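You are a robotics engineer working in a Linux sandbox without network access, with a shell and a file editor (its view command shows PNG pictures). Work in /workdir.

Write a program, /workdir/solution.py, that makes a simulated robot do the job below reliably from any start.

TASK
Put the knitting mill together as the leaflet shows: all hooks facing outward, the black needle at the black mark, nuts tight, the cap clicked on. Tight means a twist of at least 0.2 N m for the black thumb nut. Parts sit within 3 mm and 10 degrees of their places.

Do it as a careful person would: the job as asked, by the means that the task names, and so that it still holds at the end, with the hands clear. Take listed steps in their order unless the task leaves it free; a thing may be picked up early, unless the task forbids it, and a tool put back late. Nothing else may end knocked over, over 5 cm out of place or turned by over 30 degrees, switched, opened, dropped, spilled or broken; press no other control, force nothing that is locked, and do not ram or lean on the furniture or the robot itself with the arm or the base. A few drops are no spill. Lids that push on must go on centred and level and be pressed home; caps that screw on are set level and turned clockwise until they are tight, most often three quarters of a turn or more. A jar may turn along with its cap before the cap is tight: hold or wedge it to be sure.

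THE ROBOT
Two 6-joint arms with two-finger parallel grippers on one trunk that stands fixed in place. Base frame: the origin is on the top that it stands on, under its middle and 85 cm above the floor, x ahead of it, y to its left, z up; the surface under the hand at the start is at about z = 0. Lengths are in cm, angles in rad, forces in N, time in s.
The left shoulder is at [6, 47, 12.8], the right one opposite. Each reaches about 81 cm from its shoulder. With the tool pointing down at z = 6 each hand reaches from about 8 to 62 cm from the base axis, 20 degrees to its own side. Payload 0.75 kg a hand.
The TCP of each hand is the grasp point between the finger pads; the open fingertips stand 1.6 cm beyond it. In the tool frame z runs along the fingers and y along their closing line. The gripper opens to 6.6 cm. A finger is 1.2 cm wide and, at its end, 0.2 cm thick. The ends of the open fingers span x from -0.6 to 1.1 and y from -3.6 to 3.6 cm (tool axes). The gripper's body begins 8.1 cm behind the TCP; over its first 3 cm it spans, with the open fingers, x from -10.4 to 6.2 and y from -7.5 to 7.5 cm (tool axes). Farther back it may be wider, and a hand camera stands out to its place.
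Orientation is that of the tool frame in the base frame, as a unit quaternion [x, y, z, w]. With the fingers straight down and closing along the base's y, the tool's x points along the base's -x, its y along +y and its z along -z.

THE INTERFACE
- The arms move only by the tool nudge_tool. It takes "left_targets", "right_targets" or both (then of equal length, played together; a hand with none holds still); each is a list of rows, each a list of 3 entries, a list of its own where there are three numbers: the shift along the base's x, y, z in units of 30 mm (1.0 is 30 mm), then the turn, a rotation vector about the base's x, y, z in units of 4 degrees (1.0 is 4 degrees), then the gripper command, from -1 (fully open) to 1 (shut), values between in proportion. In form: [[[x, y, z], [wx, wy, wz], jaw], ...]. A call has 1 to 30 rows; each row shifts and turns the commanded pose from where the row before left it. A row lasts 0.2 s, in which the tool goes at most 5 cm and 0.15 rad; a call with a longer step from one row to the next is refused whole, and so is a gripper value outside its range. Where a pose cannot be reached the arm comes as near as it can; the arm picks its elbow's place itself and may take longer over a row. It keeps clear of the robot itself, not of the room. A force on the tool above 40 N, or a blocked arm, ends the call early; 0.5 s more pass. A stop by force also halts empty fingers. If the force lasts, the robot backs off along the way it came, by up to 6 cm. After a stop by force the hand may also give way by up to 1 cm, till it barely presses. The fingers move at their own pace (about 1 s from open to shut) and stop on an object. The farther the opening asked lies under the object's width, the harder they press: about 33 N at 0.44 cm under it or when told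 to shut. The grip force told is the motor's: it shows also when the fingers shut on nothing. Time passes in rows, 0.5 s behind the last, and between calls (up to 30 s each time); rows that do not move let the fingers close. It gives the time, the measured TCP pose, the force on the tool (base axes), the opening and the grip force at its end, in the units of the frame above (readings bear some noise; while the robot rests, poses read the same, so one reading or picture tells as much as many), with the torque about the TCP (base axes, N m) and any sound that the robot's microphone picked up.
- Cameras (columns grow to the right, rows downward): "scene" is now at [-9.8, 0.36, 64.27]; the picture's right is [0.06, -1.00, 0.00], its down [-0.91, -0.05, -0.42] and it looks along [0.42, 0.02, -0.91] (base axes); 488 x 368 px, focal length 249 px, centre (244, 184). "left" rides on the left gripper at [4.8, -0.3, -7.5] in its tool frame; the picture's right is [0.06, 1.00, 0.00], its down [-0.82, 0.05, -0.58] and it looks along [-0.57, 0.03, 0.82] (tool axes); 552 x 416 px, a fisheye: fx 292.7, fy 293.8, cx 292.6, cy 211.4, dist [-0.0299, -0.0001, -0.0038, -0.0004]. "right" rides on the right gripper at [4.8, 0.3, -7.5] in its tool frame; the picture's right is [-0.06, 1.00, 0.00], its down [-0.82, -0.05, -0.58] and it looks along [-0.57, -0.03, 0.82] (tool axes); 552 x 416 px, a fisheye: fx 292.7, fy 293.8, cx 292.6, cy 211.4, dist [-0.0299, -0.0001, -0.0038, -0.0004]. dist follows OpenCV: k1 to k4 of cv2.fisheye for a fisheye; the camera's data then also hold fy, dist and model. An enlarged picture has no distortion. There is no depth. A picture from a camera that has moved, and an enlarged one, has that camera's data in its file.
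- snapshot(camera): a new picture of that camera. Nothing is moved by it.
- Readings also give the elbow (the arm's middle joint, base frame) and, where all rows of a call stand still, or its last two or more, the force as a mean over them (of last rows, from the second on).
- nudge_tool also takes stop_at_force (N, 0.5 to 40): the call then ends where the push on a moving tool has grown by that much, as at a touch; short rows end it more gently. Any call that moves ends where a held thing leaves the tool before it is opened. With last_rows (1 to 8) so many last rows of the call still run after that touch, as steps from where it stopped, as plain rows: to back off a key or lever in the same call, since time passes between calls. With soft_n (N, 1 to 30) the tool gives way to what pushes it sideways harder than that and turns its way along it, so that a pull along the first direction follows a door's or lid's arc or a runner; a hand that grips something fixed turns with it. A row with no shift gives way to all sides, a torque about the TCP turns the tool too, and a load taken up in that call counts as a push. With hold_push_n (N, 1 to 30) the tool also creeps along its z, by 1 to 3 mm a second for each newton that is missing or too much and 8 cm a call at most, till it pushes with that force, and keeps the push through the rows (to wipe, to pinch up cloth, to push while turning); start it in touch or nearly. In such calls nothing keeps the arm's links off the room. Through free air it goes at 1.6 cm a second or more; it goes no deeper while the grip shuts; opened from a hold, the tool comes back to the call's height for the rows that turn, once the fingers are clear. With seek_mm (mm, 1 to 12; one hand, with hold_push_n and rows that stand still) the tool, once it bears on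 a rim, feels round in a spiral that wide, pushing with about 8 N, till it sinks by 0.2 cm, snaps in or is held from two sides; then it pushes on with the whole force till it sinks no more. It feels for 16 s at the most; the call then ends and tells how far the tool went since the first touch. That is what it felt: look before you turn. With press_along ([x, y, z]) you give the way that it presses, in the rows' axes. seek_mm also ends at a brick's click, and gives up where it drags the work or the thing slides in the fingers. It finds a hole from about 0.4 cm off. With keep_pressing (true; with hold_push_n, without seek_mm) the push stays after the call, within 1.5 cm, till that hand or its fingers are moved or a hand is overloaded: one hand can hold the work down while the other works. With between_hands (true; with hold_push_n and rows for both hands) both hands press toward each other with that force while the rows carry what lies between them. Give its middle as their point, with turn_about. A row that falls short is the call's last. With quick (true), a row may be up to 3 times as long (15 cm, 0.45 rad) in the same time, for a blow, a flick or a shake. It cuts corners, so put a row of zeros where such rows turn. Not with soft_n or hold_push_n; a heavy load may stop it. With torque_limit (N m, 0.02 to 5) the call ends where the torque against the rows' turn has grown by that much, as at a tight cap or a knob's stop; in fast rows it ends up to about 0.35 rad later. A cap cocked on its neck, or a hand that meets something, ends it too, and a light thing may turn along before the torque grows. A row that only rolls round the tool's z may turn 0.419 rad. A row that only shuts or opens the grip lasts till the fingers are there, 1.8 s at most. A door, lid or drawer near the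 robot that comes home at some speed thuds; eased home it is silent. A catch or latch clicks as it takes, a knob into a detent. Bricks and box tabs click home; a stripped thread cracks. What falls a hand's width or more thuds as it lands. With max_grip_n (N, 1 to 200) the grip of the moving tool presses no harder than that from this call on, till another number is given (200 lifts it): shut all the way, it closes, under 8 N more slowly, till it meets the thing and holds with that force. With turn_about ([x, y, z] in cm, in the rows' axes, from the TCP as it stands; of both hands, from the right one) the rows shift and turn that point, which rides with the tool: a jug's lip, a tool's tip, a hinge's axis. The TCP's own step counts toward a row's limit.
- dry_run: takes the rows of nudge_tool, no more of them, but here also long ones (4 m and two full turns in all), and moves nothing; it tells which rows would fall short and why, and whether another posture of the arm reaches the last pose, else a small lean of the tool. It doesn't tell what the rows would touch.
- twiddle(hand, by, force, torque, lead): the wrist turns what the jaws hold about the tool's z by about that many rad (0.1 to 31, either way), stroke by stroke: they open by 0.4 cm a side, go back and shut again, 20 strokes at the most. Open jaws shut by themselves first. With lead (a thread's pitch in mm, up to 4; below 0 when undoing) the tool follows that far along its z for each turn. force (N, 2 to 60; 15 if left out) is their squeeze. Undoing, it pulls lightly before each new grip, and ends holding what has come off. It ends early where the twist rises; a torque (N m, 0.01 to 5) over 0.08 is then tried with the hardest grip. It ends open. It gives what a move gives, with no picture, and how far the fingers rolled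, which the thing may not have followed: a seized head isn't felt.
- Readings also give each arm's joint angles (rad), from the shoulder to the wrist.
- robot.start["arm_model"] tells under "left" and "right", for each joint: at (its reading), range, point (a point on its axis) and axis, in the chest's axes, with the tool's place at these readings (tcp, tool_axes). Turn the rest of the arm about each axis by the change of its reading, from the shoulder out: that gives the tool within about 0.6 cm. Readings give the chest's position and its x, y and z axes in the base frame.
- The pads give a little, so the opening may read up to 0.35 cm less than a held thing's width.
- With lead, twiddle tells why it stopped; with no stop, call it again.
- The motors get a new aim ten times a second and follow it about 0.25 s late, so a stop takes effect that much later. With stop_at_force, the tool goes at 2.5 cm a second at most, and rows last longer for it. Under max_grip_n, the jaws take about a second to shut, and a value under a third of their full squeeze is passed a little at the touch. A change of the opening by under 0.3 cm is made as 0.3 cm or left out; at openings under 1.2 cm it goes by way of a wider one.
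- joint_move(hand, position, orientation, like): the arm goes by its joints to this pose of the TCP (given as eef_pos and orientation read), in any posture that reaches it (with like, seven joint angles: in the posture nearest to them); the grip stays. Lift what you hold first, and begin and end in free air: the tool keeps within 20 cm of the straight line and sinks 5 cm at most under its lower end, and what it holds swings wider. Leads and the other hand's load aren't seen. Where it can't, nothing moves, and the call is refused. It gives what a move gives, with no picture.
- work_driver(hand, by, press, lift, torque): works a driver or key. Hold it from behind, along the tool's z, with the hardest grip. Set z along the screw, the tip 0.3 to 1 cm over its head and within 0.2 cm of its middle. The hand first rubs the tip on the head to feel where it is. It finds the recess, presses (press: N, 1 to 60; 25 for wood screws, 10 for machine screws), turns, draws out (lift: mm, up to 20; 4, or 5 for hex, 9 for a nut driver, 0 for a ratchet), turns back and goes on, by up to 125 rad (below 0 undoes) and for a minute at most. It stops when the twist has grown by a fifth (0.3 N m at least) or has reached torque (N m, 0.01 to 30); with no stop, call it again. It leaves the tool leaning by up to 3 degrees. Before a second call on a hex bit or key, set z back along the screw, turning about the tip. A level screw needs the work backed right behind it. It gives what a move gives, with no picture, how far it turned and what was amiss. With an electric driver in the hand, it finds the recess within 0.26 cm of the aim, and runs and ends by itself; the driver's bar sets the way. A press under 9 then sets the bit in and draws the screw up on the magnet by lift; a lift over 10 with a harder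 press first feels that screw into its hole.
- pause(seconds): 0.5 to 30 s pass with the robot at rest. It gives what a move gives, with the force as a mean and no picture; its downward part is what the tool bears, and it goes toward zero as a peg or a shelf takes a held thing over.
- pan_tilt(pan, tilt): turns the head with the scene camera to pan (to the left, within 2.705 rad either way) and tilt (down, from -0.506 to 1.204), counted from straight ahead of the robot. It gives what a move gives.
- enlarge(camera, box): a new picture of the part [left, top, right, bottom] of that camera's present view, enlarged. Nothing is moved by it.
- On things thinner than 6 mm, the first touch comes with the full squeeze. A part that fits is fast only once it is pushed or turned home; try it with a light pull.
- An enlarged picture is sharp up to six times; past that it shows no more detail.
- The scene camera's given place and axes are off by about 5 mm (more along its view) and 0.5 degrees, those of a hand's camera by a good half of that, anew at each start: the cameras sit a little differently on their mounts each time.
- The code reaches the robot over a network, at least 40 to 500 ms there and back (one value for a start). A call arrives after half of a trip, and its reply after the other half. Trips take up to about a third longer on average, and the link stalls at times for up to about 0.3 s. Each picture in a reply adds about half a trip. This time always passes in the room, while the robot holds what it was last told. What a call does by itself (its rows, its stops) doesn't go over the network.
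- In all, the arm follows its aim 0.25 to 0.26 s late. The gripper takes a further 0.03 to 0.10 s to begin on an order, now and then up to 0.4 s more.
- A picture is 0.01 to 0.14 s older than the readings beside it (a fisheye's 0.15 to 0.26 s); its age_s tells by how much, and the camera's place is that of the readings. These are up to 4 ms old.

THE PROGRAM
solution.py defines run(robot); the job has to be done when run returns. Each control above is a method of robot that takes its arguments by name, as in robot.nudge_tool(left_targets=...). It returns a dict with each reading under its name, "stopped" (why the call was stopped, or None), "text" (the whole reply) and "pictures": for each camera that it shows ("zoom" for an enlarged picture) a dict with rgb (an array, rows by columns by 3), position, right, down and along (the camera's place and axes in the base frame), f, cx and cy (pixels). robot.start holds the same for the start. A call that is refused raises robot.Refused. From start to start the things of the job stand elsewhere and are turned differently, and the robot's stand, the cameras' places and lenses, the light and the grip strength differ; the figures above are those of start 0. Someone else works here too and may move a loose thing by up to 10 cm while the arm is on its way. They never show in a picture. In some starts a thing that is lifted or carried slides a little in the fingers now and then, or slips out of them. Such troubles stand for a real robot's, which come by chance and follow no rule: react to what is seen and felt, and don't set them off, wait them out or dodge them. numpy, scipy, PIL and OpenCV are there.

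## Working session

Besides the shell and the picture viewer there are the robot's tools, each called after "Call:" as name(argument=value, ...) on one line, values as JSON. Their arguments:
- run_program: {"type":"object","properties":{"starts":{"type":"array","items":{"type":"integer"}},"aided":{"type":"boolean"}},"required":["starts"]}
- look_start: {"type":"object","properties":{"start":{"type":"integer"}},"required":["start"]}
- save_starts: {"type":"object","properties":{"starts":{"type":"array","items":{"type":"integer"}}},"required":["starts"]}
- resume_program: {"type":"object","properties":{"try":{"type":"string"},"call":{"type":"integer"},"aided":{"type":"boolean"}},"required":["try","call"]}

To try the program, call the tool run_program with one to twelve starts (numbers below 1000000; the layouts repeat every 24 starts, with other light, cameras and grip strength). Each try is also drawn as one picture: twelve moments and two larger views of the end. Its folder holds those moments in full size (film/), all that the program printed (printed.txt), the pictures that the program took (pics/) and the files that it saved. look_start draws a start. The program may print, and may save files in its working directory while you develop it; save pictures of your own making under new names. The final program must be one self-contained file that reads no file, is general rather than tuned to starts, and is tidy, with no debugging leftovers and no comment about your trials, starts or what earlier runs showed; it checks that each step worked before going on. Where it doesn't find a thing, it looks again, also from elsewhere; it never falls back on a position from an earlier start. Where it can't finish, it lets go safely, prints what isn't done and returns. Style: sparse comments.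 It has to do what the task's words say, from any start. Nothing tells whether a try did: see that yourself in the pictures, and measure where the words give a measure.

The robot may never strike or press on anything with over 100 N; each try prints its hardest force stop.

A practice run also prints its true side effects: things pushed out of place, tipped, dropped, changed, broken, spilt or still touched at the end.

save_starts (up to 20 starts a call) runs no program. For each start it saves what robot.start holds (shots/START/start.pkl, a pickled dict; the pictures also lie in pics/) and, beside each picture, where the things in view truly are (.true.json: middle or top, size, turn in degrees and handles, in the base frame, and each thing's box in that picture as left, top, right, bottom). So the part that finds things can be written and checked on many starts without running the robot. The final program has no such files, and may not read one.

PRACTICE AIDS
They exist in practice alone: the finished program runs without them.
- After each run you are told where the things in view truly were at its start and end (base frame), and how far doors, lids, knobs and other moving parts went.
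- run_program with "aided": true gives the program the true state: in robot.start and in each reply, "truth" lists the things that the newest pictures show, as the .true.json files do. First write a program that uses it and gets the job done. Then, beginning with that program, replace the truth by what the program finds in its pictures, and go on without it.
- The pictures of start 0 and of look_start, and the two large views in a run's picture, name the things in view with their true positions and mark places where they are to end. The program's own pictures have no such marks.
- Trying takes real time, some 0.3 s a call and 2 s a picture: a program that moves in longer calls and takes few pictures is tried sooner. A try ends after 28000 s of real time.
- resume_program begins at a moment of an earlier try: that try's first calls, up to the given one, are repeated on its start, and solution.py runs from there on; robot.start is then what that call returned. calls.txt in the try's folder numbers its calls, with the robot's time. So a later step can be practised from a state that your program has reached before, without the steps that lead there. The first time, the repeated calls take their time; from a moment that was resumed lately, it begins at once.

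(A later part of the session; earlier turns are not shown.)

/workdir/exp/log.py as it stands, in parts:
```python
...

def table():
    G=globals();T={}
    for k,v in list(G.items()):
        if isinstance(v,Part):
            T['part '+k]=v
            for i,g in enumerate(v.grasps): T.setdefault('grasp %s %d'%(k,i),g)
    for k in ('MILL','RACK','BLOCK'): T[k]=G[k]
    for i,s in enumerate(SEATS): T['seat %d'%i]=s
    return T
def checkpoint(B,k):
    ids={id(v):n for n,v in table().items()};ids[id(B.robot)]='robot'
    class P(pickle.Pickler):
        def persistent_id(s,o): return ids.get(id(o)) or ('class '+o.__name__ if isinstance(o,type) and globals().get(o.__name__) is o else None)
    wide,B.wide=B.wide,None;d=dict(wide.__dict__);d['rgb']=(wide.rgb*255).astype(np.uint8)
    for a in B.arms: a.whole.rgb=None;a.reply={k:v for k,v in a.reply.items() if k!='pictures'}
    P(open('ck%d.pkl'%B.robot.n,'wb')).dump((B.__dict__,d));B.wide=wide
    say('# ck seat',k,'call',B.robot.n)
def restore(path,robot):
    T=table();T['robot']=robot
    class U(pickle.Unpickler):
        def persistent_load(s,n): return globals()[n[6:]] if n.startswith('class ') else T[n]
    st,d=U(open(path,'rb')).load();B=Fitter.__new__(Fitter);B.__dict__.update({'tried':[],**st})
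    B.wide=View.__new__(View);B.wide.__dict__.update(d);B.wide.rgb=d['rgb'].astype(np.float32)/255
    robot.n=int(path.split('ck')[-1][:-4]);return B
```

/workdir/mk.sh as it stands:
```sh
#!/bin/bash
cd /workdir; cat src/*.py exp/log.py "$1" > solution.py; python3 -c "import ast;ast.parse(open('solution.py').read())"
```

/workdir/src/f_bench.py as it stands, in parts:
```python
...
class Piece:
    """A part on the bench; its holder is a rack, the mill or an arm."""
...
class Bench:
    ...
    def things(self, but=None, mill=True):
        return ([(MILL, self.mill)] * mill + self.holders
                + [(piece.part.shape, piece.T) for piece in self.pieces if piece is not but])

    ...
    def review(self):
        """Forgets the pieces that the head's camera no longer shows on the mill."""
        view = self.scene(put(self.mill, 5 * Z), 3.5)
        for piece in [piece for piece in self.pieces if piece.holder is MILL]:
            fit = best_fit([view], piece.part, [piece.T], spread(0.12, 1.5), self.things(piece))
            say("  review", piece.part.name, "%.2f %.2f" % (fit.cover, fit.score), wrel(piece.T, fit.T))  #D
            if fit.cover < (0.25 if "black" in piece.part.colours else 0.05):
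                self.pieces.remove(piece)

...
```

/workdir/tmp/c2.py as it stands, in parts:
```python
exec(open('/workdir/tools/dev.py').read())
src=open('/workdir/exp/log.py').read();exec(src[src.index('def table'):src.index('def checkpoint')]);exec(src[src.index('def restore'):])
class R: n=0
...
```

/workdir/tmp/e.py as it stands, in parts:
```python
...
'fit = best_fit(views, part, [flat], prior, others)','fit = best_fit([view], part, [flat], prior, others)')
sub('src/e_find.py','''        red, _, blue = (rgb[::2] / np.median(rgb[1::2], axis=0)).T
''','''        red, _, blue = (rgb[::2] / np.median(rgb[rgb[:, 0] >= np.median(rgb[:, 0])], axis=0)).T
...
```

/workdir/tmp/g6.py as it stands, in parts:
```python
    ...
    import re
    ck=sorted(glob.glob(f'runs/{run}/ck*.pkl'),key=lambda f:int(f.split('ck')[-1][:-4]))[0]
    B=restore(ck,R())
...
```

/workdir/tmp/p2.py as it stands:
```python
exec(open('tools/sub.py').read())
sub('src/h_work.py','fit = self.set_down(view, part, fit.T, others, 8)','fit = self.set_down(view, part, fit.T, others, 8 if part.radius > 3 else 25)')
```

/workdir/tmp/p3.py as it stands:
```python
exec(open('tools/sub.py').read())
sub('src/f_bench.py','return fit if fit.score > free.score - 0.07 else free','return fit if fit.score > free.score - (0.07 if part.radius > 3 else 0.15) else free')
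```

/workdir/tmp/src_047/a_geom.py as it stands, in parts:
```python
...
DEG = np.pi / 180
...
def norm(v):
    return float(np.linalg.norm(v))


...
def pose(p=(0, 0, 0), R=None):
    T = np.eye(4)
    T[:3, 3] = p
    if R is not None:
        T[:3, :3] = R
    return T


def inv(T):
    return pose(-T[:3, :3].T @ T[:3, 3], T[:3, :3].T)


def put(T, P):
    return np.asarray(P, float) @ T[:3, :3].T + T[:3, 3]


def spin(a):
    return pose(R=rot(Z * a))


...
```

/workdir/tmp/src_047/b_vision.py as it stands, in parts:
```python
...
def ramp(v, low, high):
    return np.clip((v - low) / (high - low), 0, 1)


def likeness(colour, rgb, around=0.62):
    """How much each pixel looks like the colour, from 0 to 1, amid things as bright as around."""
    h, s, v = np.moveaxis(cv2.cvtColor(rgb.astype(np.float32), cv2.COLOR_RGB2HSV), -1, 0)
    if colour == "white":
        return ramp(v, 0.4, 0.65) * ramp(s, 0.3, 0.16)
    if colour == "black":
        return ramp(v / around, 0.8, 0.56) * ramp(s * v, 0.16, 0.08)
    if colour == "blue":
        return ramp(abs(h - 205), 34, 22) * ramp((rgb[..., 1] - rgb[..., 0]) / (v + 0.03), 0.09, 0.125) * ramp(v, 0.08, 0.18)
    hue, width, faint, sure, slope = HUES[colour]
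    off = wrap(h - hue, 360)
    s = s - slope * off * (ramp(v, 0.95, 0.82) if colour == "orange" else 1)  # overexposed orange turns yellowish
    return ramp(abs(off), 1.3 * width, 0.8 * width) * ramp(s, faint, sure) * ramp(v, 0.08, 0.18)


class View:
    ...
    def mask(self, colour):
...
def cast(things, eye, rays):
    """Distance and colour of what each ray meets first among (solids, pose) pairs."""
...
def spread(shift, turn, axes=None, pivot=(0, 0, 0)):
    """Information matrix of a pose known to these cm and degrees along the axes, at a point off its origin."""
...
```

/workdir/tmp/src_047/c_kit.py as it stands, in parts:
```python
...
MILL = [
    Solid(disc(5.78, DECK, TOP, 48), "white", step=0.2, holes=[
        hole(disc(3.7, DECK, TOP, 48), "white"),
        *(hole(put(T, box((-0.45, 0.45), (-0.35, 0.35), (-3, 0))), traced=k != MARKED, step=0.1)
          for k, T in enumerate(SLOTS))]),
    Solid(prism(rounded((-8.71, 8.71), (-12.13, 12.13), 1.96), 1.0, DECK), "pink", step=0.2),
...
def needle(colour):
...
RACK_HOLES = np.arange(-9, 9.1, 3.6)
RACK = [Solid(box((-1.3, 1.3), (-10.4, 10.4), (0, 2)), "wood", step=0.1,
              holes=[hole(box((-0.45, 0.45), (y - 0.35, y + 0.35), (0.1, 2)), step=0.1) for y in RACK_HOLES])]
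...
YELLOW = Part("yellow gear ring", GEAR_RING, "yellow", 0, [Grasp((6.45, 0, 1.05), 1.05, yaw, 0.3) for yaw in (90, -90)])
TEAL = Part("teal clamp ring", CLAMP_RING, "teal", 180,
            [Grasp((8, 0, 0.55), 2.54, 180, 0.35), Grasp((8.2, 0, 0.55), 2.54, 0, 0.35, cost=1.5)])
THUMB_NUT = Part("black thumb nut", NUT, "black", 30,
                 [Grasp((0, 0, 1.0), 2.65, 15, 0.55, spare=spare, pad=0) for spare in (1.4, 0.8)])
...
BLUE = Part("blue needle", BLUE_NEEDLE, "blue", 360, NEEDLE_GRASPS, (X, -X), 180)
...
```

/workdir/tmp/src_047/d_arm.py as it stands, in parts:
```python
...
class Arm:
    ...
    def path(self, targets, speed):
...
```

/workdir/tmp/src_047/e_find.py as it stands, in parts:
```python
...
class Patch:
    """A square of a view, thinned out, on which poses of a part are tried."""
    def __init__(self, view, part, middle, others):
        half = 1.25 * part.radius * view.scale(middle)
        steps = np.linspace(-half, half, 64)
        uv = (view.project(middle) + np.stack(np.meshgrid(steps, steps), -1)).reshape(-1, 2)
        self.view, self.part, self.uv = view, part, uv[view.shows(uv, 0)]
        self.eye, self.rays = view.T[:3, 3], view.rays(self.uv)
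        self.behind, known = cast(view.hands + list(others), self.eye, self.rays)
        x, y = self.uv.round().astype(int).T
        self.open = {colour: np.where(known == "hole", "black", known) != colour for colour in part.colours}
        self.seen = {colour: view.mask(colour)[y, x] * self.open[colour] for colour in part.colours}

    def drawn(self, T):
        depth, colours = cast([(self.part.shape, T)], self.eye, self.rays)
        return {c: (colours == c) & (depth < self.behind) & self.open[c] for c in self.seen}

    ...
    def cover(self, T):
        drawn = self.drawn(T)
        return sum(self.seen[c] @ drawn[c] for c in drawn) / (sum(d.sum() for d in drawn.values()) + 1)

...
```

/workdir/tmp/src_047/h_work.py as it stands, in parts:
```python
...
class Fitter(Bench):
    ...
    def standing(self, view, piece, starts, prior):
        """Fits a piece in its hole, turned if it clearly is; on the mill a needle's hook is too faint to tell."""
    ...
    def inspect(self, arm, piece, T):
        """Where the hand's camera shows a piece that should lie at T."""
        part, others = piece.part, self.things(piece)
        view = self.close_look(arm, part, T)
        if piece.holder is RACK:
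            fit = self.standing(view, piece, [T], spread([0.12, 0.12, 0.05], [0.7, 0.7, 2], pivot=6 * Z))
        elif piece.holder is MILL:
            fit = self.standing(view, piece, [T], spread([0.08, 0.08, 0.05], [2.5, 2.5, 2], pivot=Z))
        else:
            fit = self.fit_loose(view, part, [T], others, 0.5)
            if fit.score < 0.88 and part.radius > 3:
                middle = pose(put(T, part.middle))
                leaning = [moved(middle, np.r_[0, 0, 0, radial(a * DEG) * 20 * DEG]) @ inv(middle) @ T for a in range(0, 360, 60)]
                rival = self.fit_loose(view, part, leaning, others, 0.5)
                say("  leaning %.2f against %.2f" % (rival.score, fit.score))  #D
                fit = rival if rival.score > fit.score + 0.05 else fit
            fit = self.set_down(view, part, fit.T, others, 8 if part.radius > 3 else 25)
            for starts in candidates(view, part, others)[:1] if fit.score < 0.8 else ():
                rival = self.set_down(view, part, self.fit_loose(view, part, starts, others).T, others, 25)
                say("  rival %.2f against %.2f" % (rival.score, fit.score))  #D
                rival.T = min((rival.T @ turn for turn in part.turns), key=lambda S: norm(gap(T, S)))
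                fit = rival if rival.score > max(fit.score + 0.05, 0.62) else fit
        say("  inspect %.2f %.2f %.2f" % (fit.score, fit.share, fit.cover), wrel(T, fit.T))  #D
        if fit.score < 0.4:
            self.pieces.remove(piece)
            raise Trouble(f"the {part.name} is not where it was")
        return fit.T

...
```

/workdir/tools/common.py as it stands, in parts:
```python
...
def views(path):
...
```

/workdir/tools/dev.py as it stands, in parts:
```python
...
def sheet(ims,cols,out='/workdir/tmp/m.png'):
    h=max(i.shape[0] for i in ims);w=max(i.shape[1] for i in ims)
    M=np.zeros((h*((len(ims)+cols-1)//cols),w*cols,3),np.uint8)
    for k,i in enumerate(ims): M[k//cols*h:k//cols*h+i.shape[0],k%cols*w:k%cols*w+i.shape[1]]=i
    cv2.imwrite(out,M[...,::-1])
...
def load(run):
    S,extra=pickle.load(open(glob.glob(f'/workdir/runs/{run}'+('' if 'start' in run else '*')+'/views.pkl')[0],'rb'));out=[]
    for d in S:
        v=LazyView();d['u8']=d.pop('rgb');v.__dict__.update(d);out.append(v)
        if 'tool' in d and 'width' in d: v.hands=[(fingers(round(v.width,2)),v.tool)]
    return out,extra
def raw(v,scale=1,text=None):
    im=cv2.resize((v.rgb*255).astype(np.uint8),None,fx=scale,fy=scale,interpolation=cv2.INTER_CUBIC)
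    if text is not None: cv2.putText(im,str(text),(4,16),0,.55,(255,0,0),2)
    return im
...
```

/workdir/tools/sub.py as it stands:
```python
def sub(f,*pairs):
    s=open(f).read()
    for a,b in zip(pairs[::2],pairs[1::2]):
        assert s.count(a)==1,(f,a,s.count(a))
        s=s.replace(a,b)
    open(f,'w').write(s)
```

```bash
cd /workdir; sed -n 630,690p runs/047_start65/log.txt | cut -c1-150; sed -n 895,912p runs/047_start65/log.txt | cut -c1-150; echo; grep -n -B28 -A48 "not on its seat" runs/047_start73/log.txt | grep -v "review\|sink" | cut -c1-160
```

```text
   lower 0.00 [-0.   0.7  1.1 -0.1  0.1  0.2] [0.4, -1.8, 4.9] []
   lower -0.30 [-0.2  0.8 -2.6 -0.2  0.1  0.3] [1.7, -2.2, 4.2] []
   [123 green yarn guide]
   margin [0.45, 0.38, 0.44]
  check 0.82 0.58 0.88 [-1.4  2.6 -2.6  2.3 -1.   0.5]
   [124 scene]
   [125 scene]
  track 0.52 [ 0.2 -0.5  0.  -0.   0.   0. ]
   [126 scene]
  review blue needle 0.29 0.35 [-0.1 -0.1 -0.1 -0.4 -0.3  0. ]
  review blue needle 0.15 0.45 [-0.4  0.1 -0.3 -0.5 -0.8 -0.2]
  review black needle 0.87 0.35 [-0.3  0.2 -0.2  0.1 -0.6 -0.2]
  review blue needle 0.49 0.49 [-0.3 -0.1 -0.2 -0.5 -0.6  0.2]
  review blue needle 0.39 0.38 [-0.4 -0.2 -0.3 -0.4 -0.9  0. ]
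  review blue needle 0.05 0.26 [-0.6  0.  -0.3 -0.6 -1.   0.1]
  review blue needle 0.18 0.46 [-0.6 -0.1 -0.4 -0.4 -1.  -0.2]
  review blue needle 0.40 0.40 [-0.2  0.2 -0.1 -0.2 -0.4 -0.1]
  review blue needle 0.53 0.48 [-0.3 -0.1 -0.2 -0.4 -0.3 -0.1]
  review blue needle 0.10 0.21 [-0.2  0.1 -0.2 -0.1 -0.3  0. ]
  review blue needle 0.10 0.18 [-0.   0.2 -0.  -0.5  0.  -0.1]
  review blue needle 0.56 0.65 [ 0.   0.2  0.  -0.1  0.  -0.1]
  review yellow gear ring 0.20 0.18 [ 0.4 -0.2  0.2  0.1  0.3  0.2]
  review teal clamp ring 0.56 0.56 [ 1.5  0.4  0.6 -0.4 -1.5  0.1]
  review white crank wheel 0.69 0.65 [ 0.1  1.1 -0.2  0.5 -1.1 -0.2]
  review red cap 0.58 0.69 [-0.2  0.6 -0.3 -0.1 -0.3  0. ]
  review orange row counter 0.54 0.62 [ 1.4  0.6  0.7  0.3 -1.8  0. ]
  review green yarn guide 0.85 0.86 [-1.   0.9 -0.7  0.9 -1.9  0.8]
  review black thumb nut 0.94 0.69 [ 0.5 -0.   0.5 -0.   0.1 -0.2]
  review black thumb nut 0.91 0.73 [-0.1 -1.  -0.2  0.6  0.2 -0. ]
   [127 scene]
  rack 0.69 [ 11.34 -22.98] 
   [128 scene]
  rack 0.62 [11.68 23.33] 
   [129 scene]
  rack 0.03 [34.05  9.66] u
# ck seat 15 call 684
   [130 scene]
   [131 scene]
   [132 scene]
   [133 scene]
   [134 scene]
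   [135 scene]
   [136 scene]
   [137 scene]
   [138 scene]
   [139 scene]
   [140 scene]
   [141 scene]
   [142 scene]
   [143 scene]
   [144 scene]
  spot blue needle 0.48 [ 20.34 -10.81   4.53]
  spot blue needle 0.46 [ 20.41 -10.56   4.38]
!! no blue needle is to be seen t 1379.1 call 722 [[], []]
# ck seat 15 call 722
   [145 scene]
   [146 scene]
  track 0.50 [-0. -0.  0. -0.  0. -0.]
   [147 scene]
  review blue needle 0.15 0.23 [-0.2 -0.  -0.2 -0.2 -0.4 -0.2]
  review blue needle 0.10 0.39 [-0.3  0.2 -0.2 -0.4 -0.9  0.3]
   [228 scene]
   [229 scene]
   [230 scene]
   [231 scene]
   [232 scene]
   [233 scene]
  spot blue needle 0.34 [ 20.14 -12.54   4.37]
  spot blue needle 0.32 [ 15.83 -12.18   3.01]
  spot blue needle 0.57 [18.83  7.88  4.65]
  spot blue needle 0.64 [16.7   4.46  5.39]
  spot blue needle 0.19 [20.8   7.29  5.4 ]
== 15 blue needle left cost 0.71 t 1704.2 call 924  yaw/lean [(-35, 1), (-33, 0)]
   [234 blue needle]
  leaning 0.16 against 0.04
  inspect 0.15 0.17 0.16 [  9.5   7.4   8.8   8.8 -18.2  17.2]
!! the blue needle is not where it was t 1718.2 call 927 [[], []]
# ck seat 15 call 927
   [235 scene]

493-   margin []
494-  check 0.48 0.79 0.40 [ 0.2  0.3 -1.9 -0.3 -0.3  0.2]
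495-# ck seat 15 call 542
496-== 15 blue needle left cost 0.72 t 934.8 call 543  yaw/lean [(0, 0), (-31, 0)]
497-   [97 blue needle]
498-   margin [0.2]
499-  inspect 0.50 0.60 0.29 [ 1.1  2.  -0.1  0.5 -0.2  0. ]
502-  at grasp [ 0.3  0.4 -0.4 -0.2  0.1 -0.2]
503-  width 0.53 [ 0.1  0.6 -1.3  0.1  0.2  0.3]
504-   [98 wide]
505-   [99 blue needle]
506-   mill 0.60 n 354 [-0.1  0.3  0.2  0.1  0.3 -0. ]
507-  in hand 0.57 0.57 [ 0.6  0.8 -1.1  1.  -0.4 -0.1] slid 0.57 [ 0.5  0.8 -1.5  1.  -0.5 -0.2] width 0.53
514-   lower 2.25 [-0.2  0.3 21.8  0.1  0.1  0.1] [4.4, -15.7, 0.0] []
515-   lower 1.15 [-0.6  0.  12.6 -0.2 -0.1  0. ] [1.6, -4.0, 5.1] []
516-   lower 0.00 [-0.4 -0.1  1.4 -0.1 -0.1 -0.1] [0.5, -3.3, 5.2] []
517-   lower -0.30 [-0.5 -0.6 -2.1 -0.  -0.   0.2] [2.7, -8.5, 11.9] []
518-   [100 blue needle]
519-   margin []
520-  check 0.34 0.60 0.13 [-0.4  0.5 -2.1  0.2 -0.   0.3]
521:!! the blue needle is not on its seat t 971.1 call 567 [[], []]
522-# ck seat 15 call 567
523-   [101 scene]
524-   [102 scene]
525-  track 0.69 [ 0.1  0.   0.  -0.  -0.   0. ]
526-   [103 scene]
543-   [104 scene]
544-  rack 0.74 [ 12.24 -23.27] 
545-   [105 scene]
546-  rack 0.68 [12.48 23.13] 
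547-   [106 scene]
548-  rack 0.03 [ 34.44 -34.43] aa
549-   [107 scene]
550-  spot white crank wheel 0.84 [11.98 -2.83  4.01]
551-   [108 scene]
552-  spot red cap 0.92 [12.17 -9.47  1.49]
553-   [109 scene]
554-  spot orange row counter 0.93 [ 1.32 20.58  1.13]
555-   [110 scene]
556-  spot green yarn guide 0.87 [37.01 14.72  1.51]
557-white crank wheel [111.1 -29.3   8.9   0.1  -0.  -89. ]
558-red cap [114.6 -95.5   9.   -0.1  -0.2   1.1]
559-orange row counter [   1.   202.8   -0.1    0.3   -0.7 -175.2]
560-green yarn guide [ 389.   182.5   11.4  -22.4 -106.5  111.2]
561-# ck seat 15 call 581
562-== 15 blue needle left cost 4.60 t 979.0 call 581  yaw/lean [(-31, 0), (-31, 0)]
563-   [111 blue needle]
564-   margin []
565-  inspect 0.49 0.78 0.48 [ 0.  -0.1  0.3 -0.1 -0.1 -0.1]
568-  at grasp [-0.1 -0.6  0.7 -0.3 -0.2 -0.1]
569-  width 0.53 [-0.2 -0.5  0.2 -0.3 -0.2 -0.2]
```

```bash
cd /workdir; for d in runs/04[367]_start*; do echo -n "${d:5} "; grep "review blue" $d/log.txt | tail -11 | awk '{printf "%s ", $4}'; echo -n " | "; grep "review [^b]\|review black" $d/log.txt | tail -9 | sed 's/\[.*//' | awk '{printf "%s ", $(NF-1)}'; echo; done
```

```text
043_start31 0.19 0.42 0.53 0.52 0.42 0.27 0.50 0.70 0.28 0.34 0.23  | 0.73 0.33 0.53 0.63 0.59 0.84 0.85 0.78 0.44 
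043_start37 0.63 0.68 0.76 0.73 0.71 0.54 0.76 0.86 0.64 0.59 0.53  | 0.70 0.91 0.93 0.96 0.43 0.62 0.70 0.91 0.93 
043_start38 0.32 0.56 0.68 0.67 0.52 0.42 0.64 0.72 0.55 0.42 0.52  | 0.79 0.29 0.62 0.85 0.83 0.64 0.67 0.88 0.48 
043_start39 0.26 0.56 0.74 0.63 0.50 0.47 0.57 0.85 0.52 0.35 0.39  | 0.96 0.40 0.58 0.65 0.86 0.87 0.66 0.45 0.86 
043_start40 0.26 0.54 0.65 0.57 0.44 0.49 0.49 0.76 0.45 0.39 0.47  | 0.93 0.19 0.59 0.60 0.72 0.82 0.69 0.88 0.68 
043_start41 0.50 0.67 0.70 0.62 0.62 0.47 0.66 0.82 0.56 0.53 0.67  | 0.55 0.67 0.90 0.97 0.75 0.69 0.72 0.67 0.88 
043_start42 0.45 0.66 0.59 0.52 0.43 0.39 0.67 0.78 0.32 0.48 0.59  | 0.97 0.24 0.57 0.56 0.68 0.69 0.89 0.93 0.91 
043_start43 0.41 0.71 0.75 0.73 0.52 0.50 0.64 0.84 0.56 0.48 0.65  | 0.97 0.61 0.67 0.60 0.78 0.72 0.87 0.70 0.92 
043_start49 0.34 0.61 0.71 0.62 0.62 0.37 0.64 0.73 0.42 0.43 0.36  | 0.93 0.37 0.59 0.63 0.66 0.59 0.89 0.78 0.86 
043_start53 0.49 0.68 0.73 0.63 0.58 0.48 0.65 0.87 0.57 0.49 0.46  | 0.97 0.59 0.64 0.65 0.77 0.64 0.88 0.84 0.92 
046_start48 0.47 0.65 0.67 0.66 0.48 0.59 0.62 0.86 0.60 0.40 0.53  | 0.97 0.54 0.65 0.66 0.81 0.73 0.86 0.75 0.95 
046_start50 0.45 0.71 0.76 0.66 0.56 0.54 0.66 0.86 0.52 0.44 0.49  | 0.89 0.50 0.63 0.62 0.76 0.72 0.86 0.87 0.75 
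046_start51 0.58 0.39 0.67 0.78 0.46 0.39 0.51 0.30 0.49 0.68 0.58  | 0.43 0.58 0.89 0.83 0.91 0.43 0.59 0.89 0.83 
046_start52 0.24 0.48 0.62 0.47 0.45 0.39 0.42 0.80 0.31 0.36 0.33  | 0.91 0.28 0.61 0.63 0.73 0.71 0.81 0.69 0.89 
046_start54 0.34 0.64 0.71 0.65 0.59 0.40 0.69 0.78 0.52 0.44 0.64  | 0.67 0.61 0.59 0.59 0.67 0.59 0.85 0.85 0.84 
046_start55 0.32 0.61 0.69 0.51 0.49 0.35 0.56 0.85 0.41 0.48 0.52  | 0.97 0.30 0.59 0.60 0.74 0.90 0.82 0.92 0.73 
046_start56 0.52 0.57 0.67 0.50 0.42 0.40 0.56 0.73 0.44 0.37 0.45  | 0.86 0.22 0.63 0.67 0.73 0.71 0.87 0.82 0.95 
046_start57 0.50 0.66 0.69 0.58 0.57 0.35 0.69 0.78 0.52 0.53 0.60  | 0.95 0.45 0.65 0.58 0.78 0.81 0.91 0.82 0.95 
046_start58 0.44 0.65 0.72 0.58 0.60 0.45 0.66 0.89 0.62 0.54 0.76  | 0.97 0.78 0.60 0.52 0.76 0.78 0.89 0.97 0.91 
046_start59 0.35 0.60 0.74 0.52 0.47 0.50 0.47 0.79 0.49 0.35 0.44  | 0.96 0.66 0.64 0.54 0.77 0.76 0.79 0.91 0.64 
046_start60  | 
046_start61 0.41 0.61 0.74 0.50 0.45 0.46 0.40 0.60 0.69 0.75 0.54  | 0.53 0.37 0.63 0.68 0.63 0.90 0.85 0.80 0.42 
047_start51 0.31 0.56 0.69 0.67 0.51 0.32 0.61 0.76 0.38 0.39 0.45  | 0.91 0.34 0.57 0.56 0.65 0.67 0.82 0.82 0.85 
047_start60 0.16 0.53 0.67 0.37 0.39 0.39 0.52 0.80 0.33 0.40 0.45  | 0.95 0.61 0.56 0.59 0.72 0.72 0.84 0.80 0.89 
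047_start62 0.48 0.51 0.60 0.55 0.51 0.46 0.59 0.78 0.47 0.41 0.43  | 0.91 0.37 0.59 0.64 0.68 0.73 0.89 0.80 0.92 
047_start63 0.46 0.66 0.79 0.46 0.34 0.51 0.44 0.68 0.72 0.65 0.52  | 0.97 0.40 0.66 0.62 0.71 0.84 0.88 0.71 0.89 
047_start64 0.45 0.71 0.66 0.69 0.66 0.40 0.67 0.80 0.50 0.52 0.45  | 0.97 0.27 0.53 0.60 0.88 0.84 0.86 0.67 0.71 
047_start65 0.44 0.15 0.10 0.49 0.39 0.18 0.44 0.53 0.13 0.18 0.44  | 0.90 0.28 0.54 0.69 0.60 0.54 0.86 0.94 0.91 
047_start66 0.41 0.64 0.70 0.66 0.53 0.52 0.60 0.79 0.54 0.40 0.44  | 0.89 0.62 0.66 0.60 0.76 0.72 0.85 0.90 0.72 
047_start67 0.33 0.46 0.51 0.46 0.41 0.38 0.60 0.63 0.34 0.36 0.54  | 0.72 0.44 0.58 0.67 0.65 0.47 0.90 0.90 0.89 
047_start72 0.53 0.72 0.67 0.50 0.70 0.50 0.66 0.78 0.45 0.51 0.47  | 0.89 0.35 0.58 0.67 0.57 0.86 0.85 0.87 0.66 
047_start73 0.34 0.55 0.59 0.57 0.55 0.49 0.58 0.65 0.51 0.31 0.46  | 0.63 0.55 0.58 0.82 0.85 0.67 0.61 0.52 0.82 
047_start74 0.56 0.78 0.72 0.78 0.63 0.45 0.74 0.85 0.59 0.51 0.50  | 0.94 0.56 0.57 0.59 0.70 0.69 0.89 0.90 0.84 
047_start75 0.30 0.50 0.66 0.52 0.48 0.28 0.57 0.78 0.34 0.39 0.57  | 0.96 0.60 0.58 0.59 0.70 0.73 0.86 0.81 0.88 
```

```bash
cd /workdir; grep "  gain" runs/047_start65/log.txt runs/047_start73/log.txt; cat > tmp/v65.py <<'E'
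exec(open('tools/dev.py').read())
V,_=load('047_start65');W,_=load('047_start73')
def m(v): return np.repeat((v.mask('blue')*255).astype(np.uint8)[...,None],3,2)
ims=[raw(V[126],0.9,126),cv2.resize(m(V[126]),None,fx=.9,fy=.9),raw(W[103],0.9,'73/103'),raw(W[100],0.8,'73/100'),cv2.resize(m(W[100]),None,fx=.8,fy=.8),raw(W[97],0.8,'73/97')]
sheet(ims,3)
E
python3 tmp/v65.py
```

```text
runs/047_start65/log.txt:  gain [1.   1.   0.96] [0.99 1.   0.94]
runs/047_start65/log.txt:  gain [0.97 1.   0.99] [0.99 1.   0.94]
runs/047_start73/log.txt:  gain [1.02 1.   0.97] [1.02 1.   0.99]
runs/047_start73/log.txt:  gain [1.01 1.   0.95] [1.02 1.   0.99]
```

View /workdir/tmp/m.png

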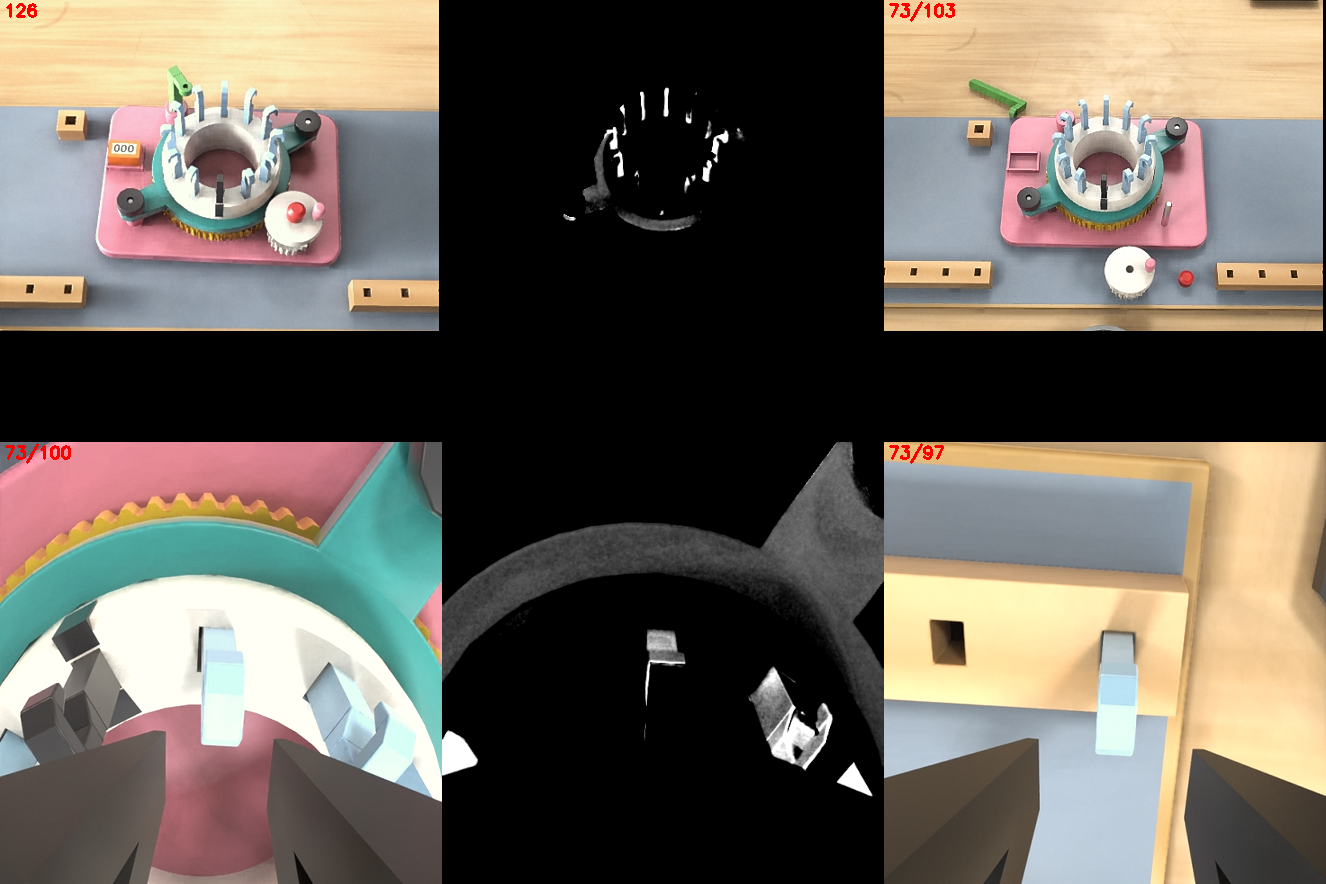

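```bash
cd /workdir; cat > tmp/b1.py <<'E'
exec(open('tools/dev.py').read())
import os,re
src=open('/workdir/exp/log.py').read();exec(src[src.index('def table'):src.index('def checkpoint')]);exec(src[src.index('def restore'):])
class R: n=0
def lax(rgb,a,b):
    h,s,v=np.moveaxis(cv2.cvtColor(rgb.astype(np.float32),cv2.COLOR_RGB2HSV),-1,0)
    return ramp(abs(h-195),50,38)*ramp((rgb[...,1]-rgb[...,0])/(v+.03),a,b)*ramp(v,.08,.18)
def covers(v,T,others):
    p=Patch(v,BLUE,put(T,BLUE.middle),others);d=p.drawn(T)['blue']
    _,known=cast(v.hands+list(others),p.eye,p.rays)
    x,y=p.uv.round().astype(int).T;rgb=cv2.GaussianBlur(v.rgb,(0,0),.7)
    ok=~np.isin(known,('','teal'))
    return [p.cover(T)]+[np.where(ok,lax(rgb,a,b)[y,x],p.seen['blue'])@d/(d.sum()+1) for a,b in((.03,.06),(.045,.075))]
for d in sorted(glob.glob('runs/04[67]_start*')):
    if not os.path.exists(d+'/views.pkl') or d.endswith('046_start60') or d.endswith('046_start51'): continue
    V,ex=load(d[5:]);L=open(d+'/log.txt').read()
    cks=sorted(glob.glob(d+'/ck*.pkl'),key=lambda f:int(f.split('ck')[-1][:-4]))
    n=re.findall(r'# ck seat 19 call (\d+)',L)[0];B=restore(d+f'/ck{n}.pkl',R())
    rev=[int(i) for i in re.findall(r'\[(\d+) scene\]\n  review',L[L.index('# ck seat 19'):])][-1 if '65' not in d else 0]
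    N=[p for p in B.pieces if p.part is BLUE]
    pres=np.array([covers(V[rev],p.T,B.things(p)) for p in N])
    tr=[int(i) for i in re.findall(r'\[(\d+) scene\]\n  track',L[:L.index('# ck seat 4 ')])][-1]
    base=[(MILL,B.mill)]+[(p.part.shape,p.T) for p in B.pieces if p.part in(YELLOW,TEAL,THUMB_NUT)]
    ab=np.array([covers(V[tr],p.T,base) for p in N])
    ch=[int(i) for i in re.findall(r'\[(\d+) blue needle\]\n   margin \[\]\n  check',L)]
    hp=np.array([covers(V[i],V[i].T0,[(MILL,V[i].mill)]+base[1:]) for i in ch])
    ha=np.array([covers(V[i],V[i].mill@spin(30*DEG)@inv(V[i].mill)@V[i].T0,[(MILL,V[i].mill)]+base[1:]) for i in ch[:-1]])
    print(d[5:],'present',pres.min(0).round(2),'absent',ab.max(0).round(2),'hand',hp.min(0).round(2),'absent',ha.max(0).round(2),flush=True)
E
timeout 550 python3 tmp/b1.py
```

```text
046_start48 present [0.44 0.54 0.52] absent [0.03 0.03 0.03] hand [0.53 0.72 0.65] absent [0.   0.01 0.  ]
046_start50 present [0.42 0.54 0.53] absent [0.   0.06 0.06] hand [0.55 0.72 0.68] absent [0. 0. 0.]
046_start52 present [0.25 0.45 0.43] absent [0.   0.01 0.01] hand [0.57 0.65 0.65] absent [0. 0. 0.]
046_start54 present [0.27 0.49 0.45] absent [0.   0.03 0.02] hand [0.55 0.7  0.64] absent [0.   0.09 0.  ]
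046_start55 present [0.31 0.55 0.52] absent [0.   0.03 0.03] hand [0.54 0.61 0.6 ] absent [0. 0. 0.]
046_start56 present [0.42 0.55 0.53] absent [0.04 0.05 0.05] hand [0.54 0.66 0.63] absent [0. 0. 0.]
046_start57 present [0.32 0.61 0.59] absent [0.01 0.06 0.04] hand [0.51 0.7  0.64] absent [0. 0. 0.]
046_start58 present [0.41 0.59 0.58] absent [0.03 0.07 0.06] hand [0.5  0.62 0.6 ] absent [0. 0. 0.]
046_start59 present [0.34 0.49 0.47] absent [0.   0.04 0.04] hand [0.5  0.61 0.59] absent [0. 0. 0.]
046_start61 present [0.39 0.56 0.53] absent [0.02 0.23 0.09] hand [0.49 0.59 0.57] absent [0.   0.33 0.03]
047_start51 present [0.31 0.48 0.43] absent [0.   0.01 0.01] hand [0.55 0.74 0.66] absent [0. 0. 0.]
047_start60 present [0.16 0.39 0.33] absent [0.05 0.05 0.05] hand [0.54 0.63 0.61] absent [0. 0. 0.]
047_start62 present [0.39 0.54 0.52] absent [0.08 0.1  0.1 ] hand [0.58 0.65 0.63] absent [0.   0.24 0.08]
047_start63 present [0.36 0.51 0.49] absent [0.   0.04 0.03] hand [0.55 0.68 0.66] absent [0. 0. 0.]
047_start64 present [0.37 0.57 0.55] absent [0.   0.02 0.02] hand [0.61 0.82 0.74] absent [0. 0. 0.]
047_start65 present [0.04 0.28 0.26] absent [0.   0.02 0.02] hand [0.32 0.64 0.61] absent [0. 0. 0.]
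047_start66 present [0.4  0.52 0.51] absent [0.   0.04 0.04] hand [0.52 0.62 0.59] absent [0. 0. 0.]
047_start67 present [0.25 0.44 0.41] absent [0.04 0.19 0.07] hand [0.55 0.66 0.63] absent [0.   0.02 0.  ]
047_start72 present [0.46 0.59 0.58] absent [0.   0.12 0.03] hand [0.54 0.62 0.6 ] absent [0. 0. 0.]
047_start73 present [0.33 0.48 0.45] absent [0.04 0.06 0.05] hand [0.11 0.53 0.52] absent [0.01 0.02 0.01]
047_start74 present [0.47 0.61 0.59] absent [0.06 0.11 0.09] hand [0.55 0.77 0.71] absent [0. 0. 0.]
047_start75 present [0.26 0.44 0.44] absent [0.01 0.02 0.02] hand [0.52 0.59 0.57] absent [0. 0. 0.]
```

```bash
cd /workdir; cat > tmp/p4.py <<'E'
exec(open('tools/sub.py').read())
sub('src/b_vision.py','''    if colour == "blue":
        return ramp(abs(h - 205), 34, 22) * ramp((rgb[..., 1] - rgb[..., 0]) / (v + 0.03), 0.09, 0.125) * ramp(v, 0.08, 0.18)
''','''    cool = (rgb[..., 1] - rgb[..., 0]) / (v + 0.03)
    if colour == "blue":
        return ramp(abs(h - 205), 34, 22) * ramp(cool, 0.09, 0.125) * ramp(v, 0.08, 0.18)
    if colour == "bluish":
        return ramp(abs(h - 195), 50, 38) * ramp(cool, 0.045, 0.075) * ramp(v, 0.08, 0.18)
''')
sub('src/e_find.py','''        self.seen = {colour: view.mask(colour)[y, x] * self.open[colour] for colour in part.colours}
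''','''        self.seen = {colour: view.mask(colour)[y, x] * self.open[colour] for colour in part.colours}
        self.faint = dict(self.seen)
        if part is BLUE:  # washed-out blue counts too, except before the board and the clamp ring
            self.faint["blue"] = np.where(np.isin(known, ("", "teal")), self.seen["blue"], view.mask("bluish")[y, x])
''','''return sum(self.seen[c] @ drawn[c] for c in drawn) / (sum(d.sum()''','''return sum(self.faint[c] @ drawn[c] for c in drawn) / (sum(d.sum()''')
sub('src/f_bench.py','(0.25 if "black" in piece.part.colours else 0.05)','(0.25 if "black" in piece.part.colours else 0.1 if piece.part is BLUE else 0.05)')
sub('src/h_work.py','''        if fit.score < 0.4:
''','''        if fit.score < 0.4 and not (piece.holder and fit.cover > 0.4 and fit.share > 0.3):
''')
E
python3 tmp/p4.py; grep -n "faint" src/*.py; cat > tmp/b2.py <<'E'
exec(open('tools/dev.py').read())
import os,re
src=open('/workdir/exp/log.py').read();exec(src[src.index('def table'):src.index('def checkpoint')]);exec(src[src.index('def restore'):])
class R: n=0
def say(*a): pass
for d in ('runs/047_start65','runs/047_start73','runs/047_start60','runs/046_start61'):
    V,ex=load(d[5:]);L=open(d+'/log.txt').read()
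    out=[]
    for k,n,i in re.findall(r'# ck seat (\d+) call (\d+)\n== \d+ blue needle.*\n   \[(\d+) blue needle\]',L)[:11]:
        B=restore(d+f'/ck{n}.pkl',R());v=V[int(i)]
        pc=min((p for p in B.pieces if p.part is BLUE),key=lambda p:norm(p.T[:3,3]-v.T0[:3,3]))
        if pc.holder is not RACK: continue
        pr=spread([0.12, 0.12, 0.05], [0.7, 0.7, 2], pivot=6 * Z)
        f=B.standing(v,pc,[v.T0],pr);s='%.2f/%.2f/%.2f'%(f.score,f.share,f.cover)
        for side in(1,-1):
            T=v.T0@pose([0,3.6*side,0])
            if any(norm(put(H,[0,y,0])-T[:3,3])<.5 for sh,H in B.holders if sh is RACK for y in RACK_HOLES) and all(norm(p.T[:3,3]-T[:3,3])>1 for p in B.pieces):
                g=B.standing(v,Piece(BLUE,T,RACK),[T],pr);s+=' (none %.2f/%.2f/%.2f)'%(g.score,g.share,g.cover)
        out.append(s)
    print(d,' '.join(out))
E
python3 tmp/b2.py
```

```text
src/b_vision.py:27:    hue, width, faint, sure, slope = HUES[colour]
src/b_vision.py:30:    return ramp(abs(off), 1.3 * width, 0.8 * width) * ramp(s, faint, sure) * ramp(v, 0.08, 0.18)
src/e_find.py:65:        self.faint = dict(self.seen)
src/e_find.py:67:            self.faint["blue"] = np.where(np.isin(known, ("", "teal")), self.seen["blue"], view.mask("bluish")[y, x])
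src/e_find.py:80:        return sum(self.faint[c] @ drawn[c] for c in drawn) / (sum(d.sum() for d in drawn.values()) + 1)
src/h_work.py:45:        """Fits a piece in its hole, turned if it clearly is; on the mill a needle's hook is too faint to tell."""
runs/047_start65 0.76/0.67/0.83 0.73/0.64/0.84 (none 0.00/0.00/0.00) 0.72/0.59/0.86 (none 0.00/0.00/0.00) 0.68/0.53/0.82 (none 0.00/0.00/0.00) 0.76/0.67/0.88 (none 0.00/0.00/0.00) 0.74/0.62/0.81 (none 0.00/0.00/0.00) 0.63/0.50/0.77 0.62/0.48/0.78 (none 0.00/0.00/0.00) (none 0.00/0.00/0.00) 0.61/0.49/0.75 (none 0.00/0.00/0.00) 0.63/0.50/0.81 (none 0.00/0.00/0.00) 0.62/0.45/0.79 (none 0.00/0.00/0.00)
runs/047_start73 0.64/0.58/0.79 0.73/0.72/0.83 (none 0.00/0.00/0.00) 0.74/0.74/0.84 (none 0.00/0.00/0.00) 0.75/0.75/0.88 (none 0.00/0.00/0.00) 0.76/0.77/0.85 (none 0.00/0.00/0.00) 0.75/0.74/0.85 (none 0.00/0.00/0.00) 0.58/0.77/0.57 0.48/0.58/0.47 (none 0.00/0.00/0.00) (none 0.00/0.00/0.00) 0.44/0.50/0.49 (none 0.00/0.00/0.00) 0.60/0.73/0.54 (none 0.00/0.00/0.00) 0.49/0.60/0.46 (none 0.00/0.00/0.00)
runs/047_start60 0.79/0.71/0.86 0.77/0.72/0.86 (none 0.00/0.00/0.00) 0.80/0.74/0.89 (none 0.00/0.00/0.00) 0.79/0.72/0.87 (none 0.00/0.00/0.00) 0.81/0.72/0.91 (none 0.00/0.00/0.00) 0.80/0.70/0.85 (none 0.00/0.00/0.00) 0.83/0.75/0.89 0.77/0.70/0.88 (none 0.00/0.00/0.00) (none 0.00/0.00/0.00) 0.78/0.72/0.87 (none 0.00/0.00/0.00) 0.79/0.70/0.90 (none 0.00/0.00/0.00) 0.78/0.68/0.88 (none 0.00/0.00/0.00)
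runs/046_start61 0.78/0.76/0.84 0.79/0.79/0.87 (none 0.00/0.00/0.00) 0.77/0.80/0.86 (none 0.00/0.00/0.00) 0.77/0.83/0.84 (none 0.00/0.00/0.00) 0.78/0.78/0.83 (none 0.00/0.00/0.00) 0.81/0.78/0.90 (none 0.00/0.00/0.00) 0.83/0.82/0.90 0.82/0.84/0.81 (none 0.00/0.00/0.00) (none 0.00/0.00/0.00) 0.80/0.76/0.81 (none 0.00/0.00/0.00) 0.76/0.64/0.90 (none 0.00/0.00/0.00) 0.78/0.70/0.89 (none 0.00/0.00/0.00)
```

```bash
cd /workdir; python3 - <<'E'
exec(open('tools/sub.py').read())
sub('src/h_work.py','piece.holder and fit.cover > 0.4 and fit.share > 0.3','piece.holder and fit.cover > 0.25 and fit.share > 0.3')
E
./mk.sh exp/e22.py; python3 -c "import ast;ast.parse(open('solution.py').read())"; cp -r src tmp/src_048; diff -r tmp/src_047 src
```

```text
diff -r tmp/src_047/b_vision.py src/b_vision.py
21a22
>     cool = (rgb[..., 1] - rgb[..., 0]) / (v + 0.03)
23c24,26
<         return ramp(abs(h - 205), 34, 22) * ramp((rgb[..., 1] - rgb[..., 0]) / (v + 0.03), 0.09, 0.125) * ramp(v, 0.08, 0.18)
---
>         return ramp(abs(h - 205), 34, 22) * ramp(cool, 0.09, 0.125) * ramp(v, 0.08, 0.18)
>     if colour == "bluish":
>         return ramp(abs(h - 195), 50, 38) * ramp(cool, 0.045, 0.075) * ramp(v, 0.08, 0.18)
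diff -r tmp/src_047/e_find.py src/e_find.py
64a65,67
>         self.faint = dict(self.seen)
>         if part is BLUE:  # washed-out blue counts too, except before the board and the clamp ring
>             self.faint["blue"] = np.where(np.isin(known, ("", "teal")), self.seen["blue"], view.mask("bluish")[y, x])
77c80
<         return sum(self.seen[c] @ drawn[c] for c in drawn) / (sum(d.sum() for d in drawn.values()) + 1)
---
>         return sum(self.faint[c] @ drawn[c] for c in drawn) / (sum(d.sum() for d in drawn.values()) + 1)
diff -r tmp/src_047/f_bench.py src/f_bench.py
131c131
<             if fit.cover < (0.25 if "black" in piece.part.colours else 0.05):
---
>             if fit.cover < (0.25 if "black" in piece.part.colours else 0.1 if piece.part is BLUE else 0.05):
diff -r tmp/src_047/h_work.py src/h_work.py
76c76
<         if fit.score < 0.4:
---
>         if fit.score < 0.4 and not (piece.holder and fit.cover > 0.25 and fit.share > 0.3):
```

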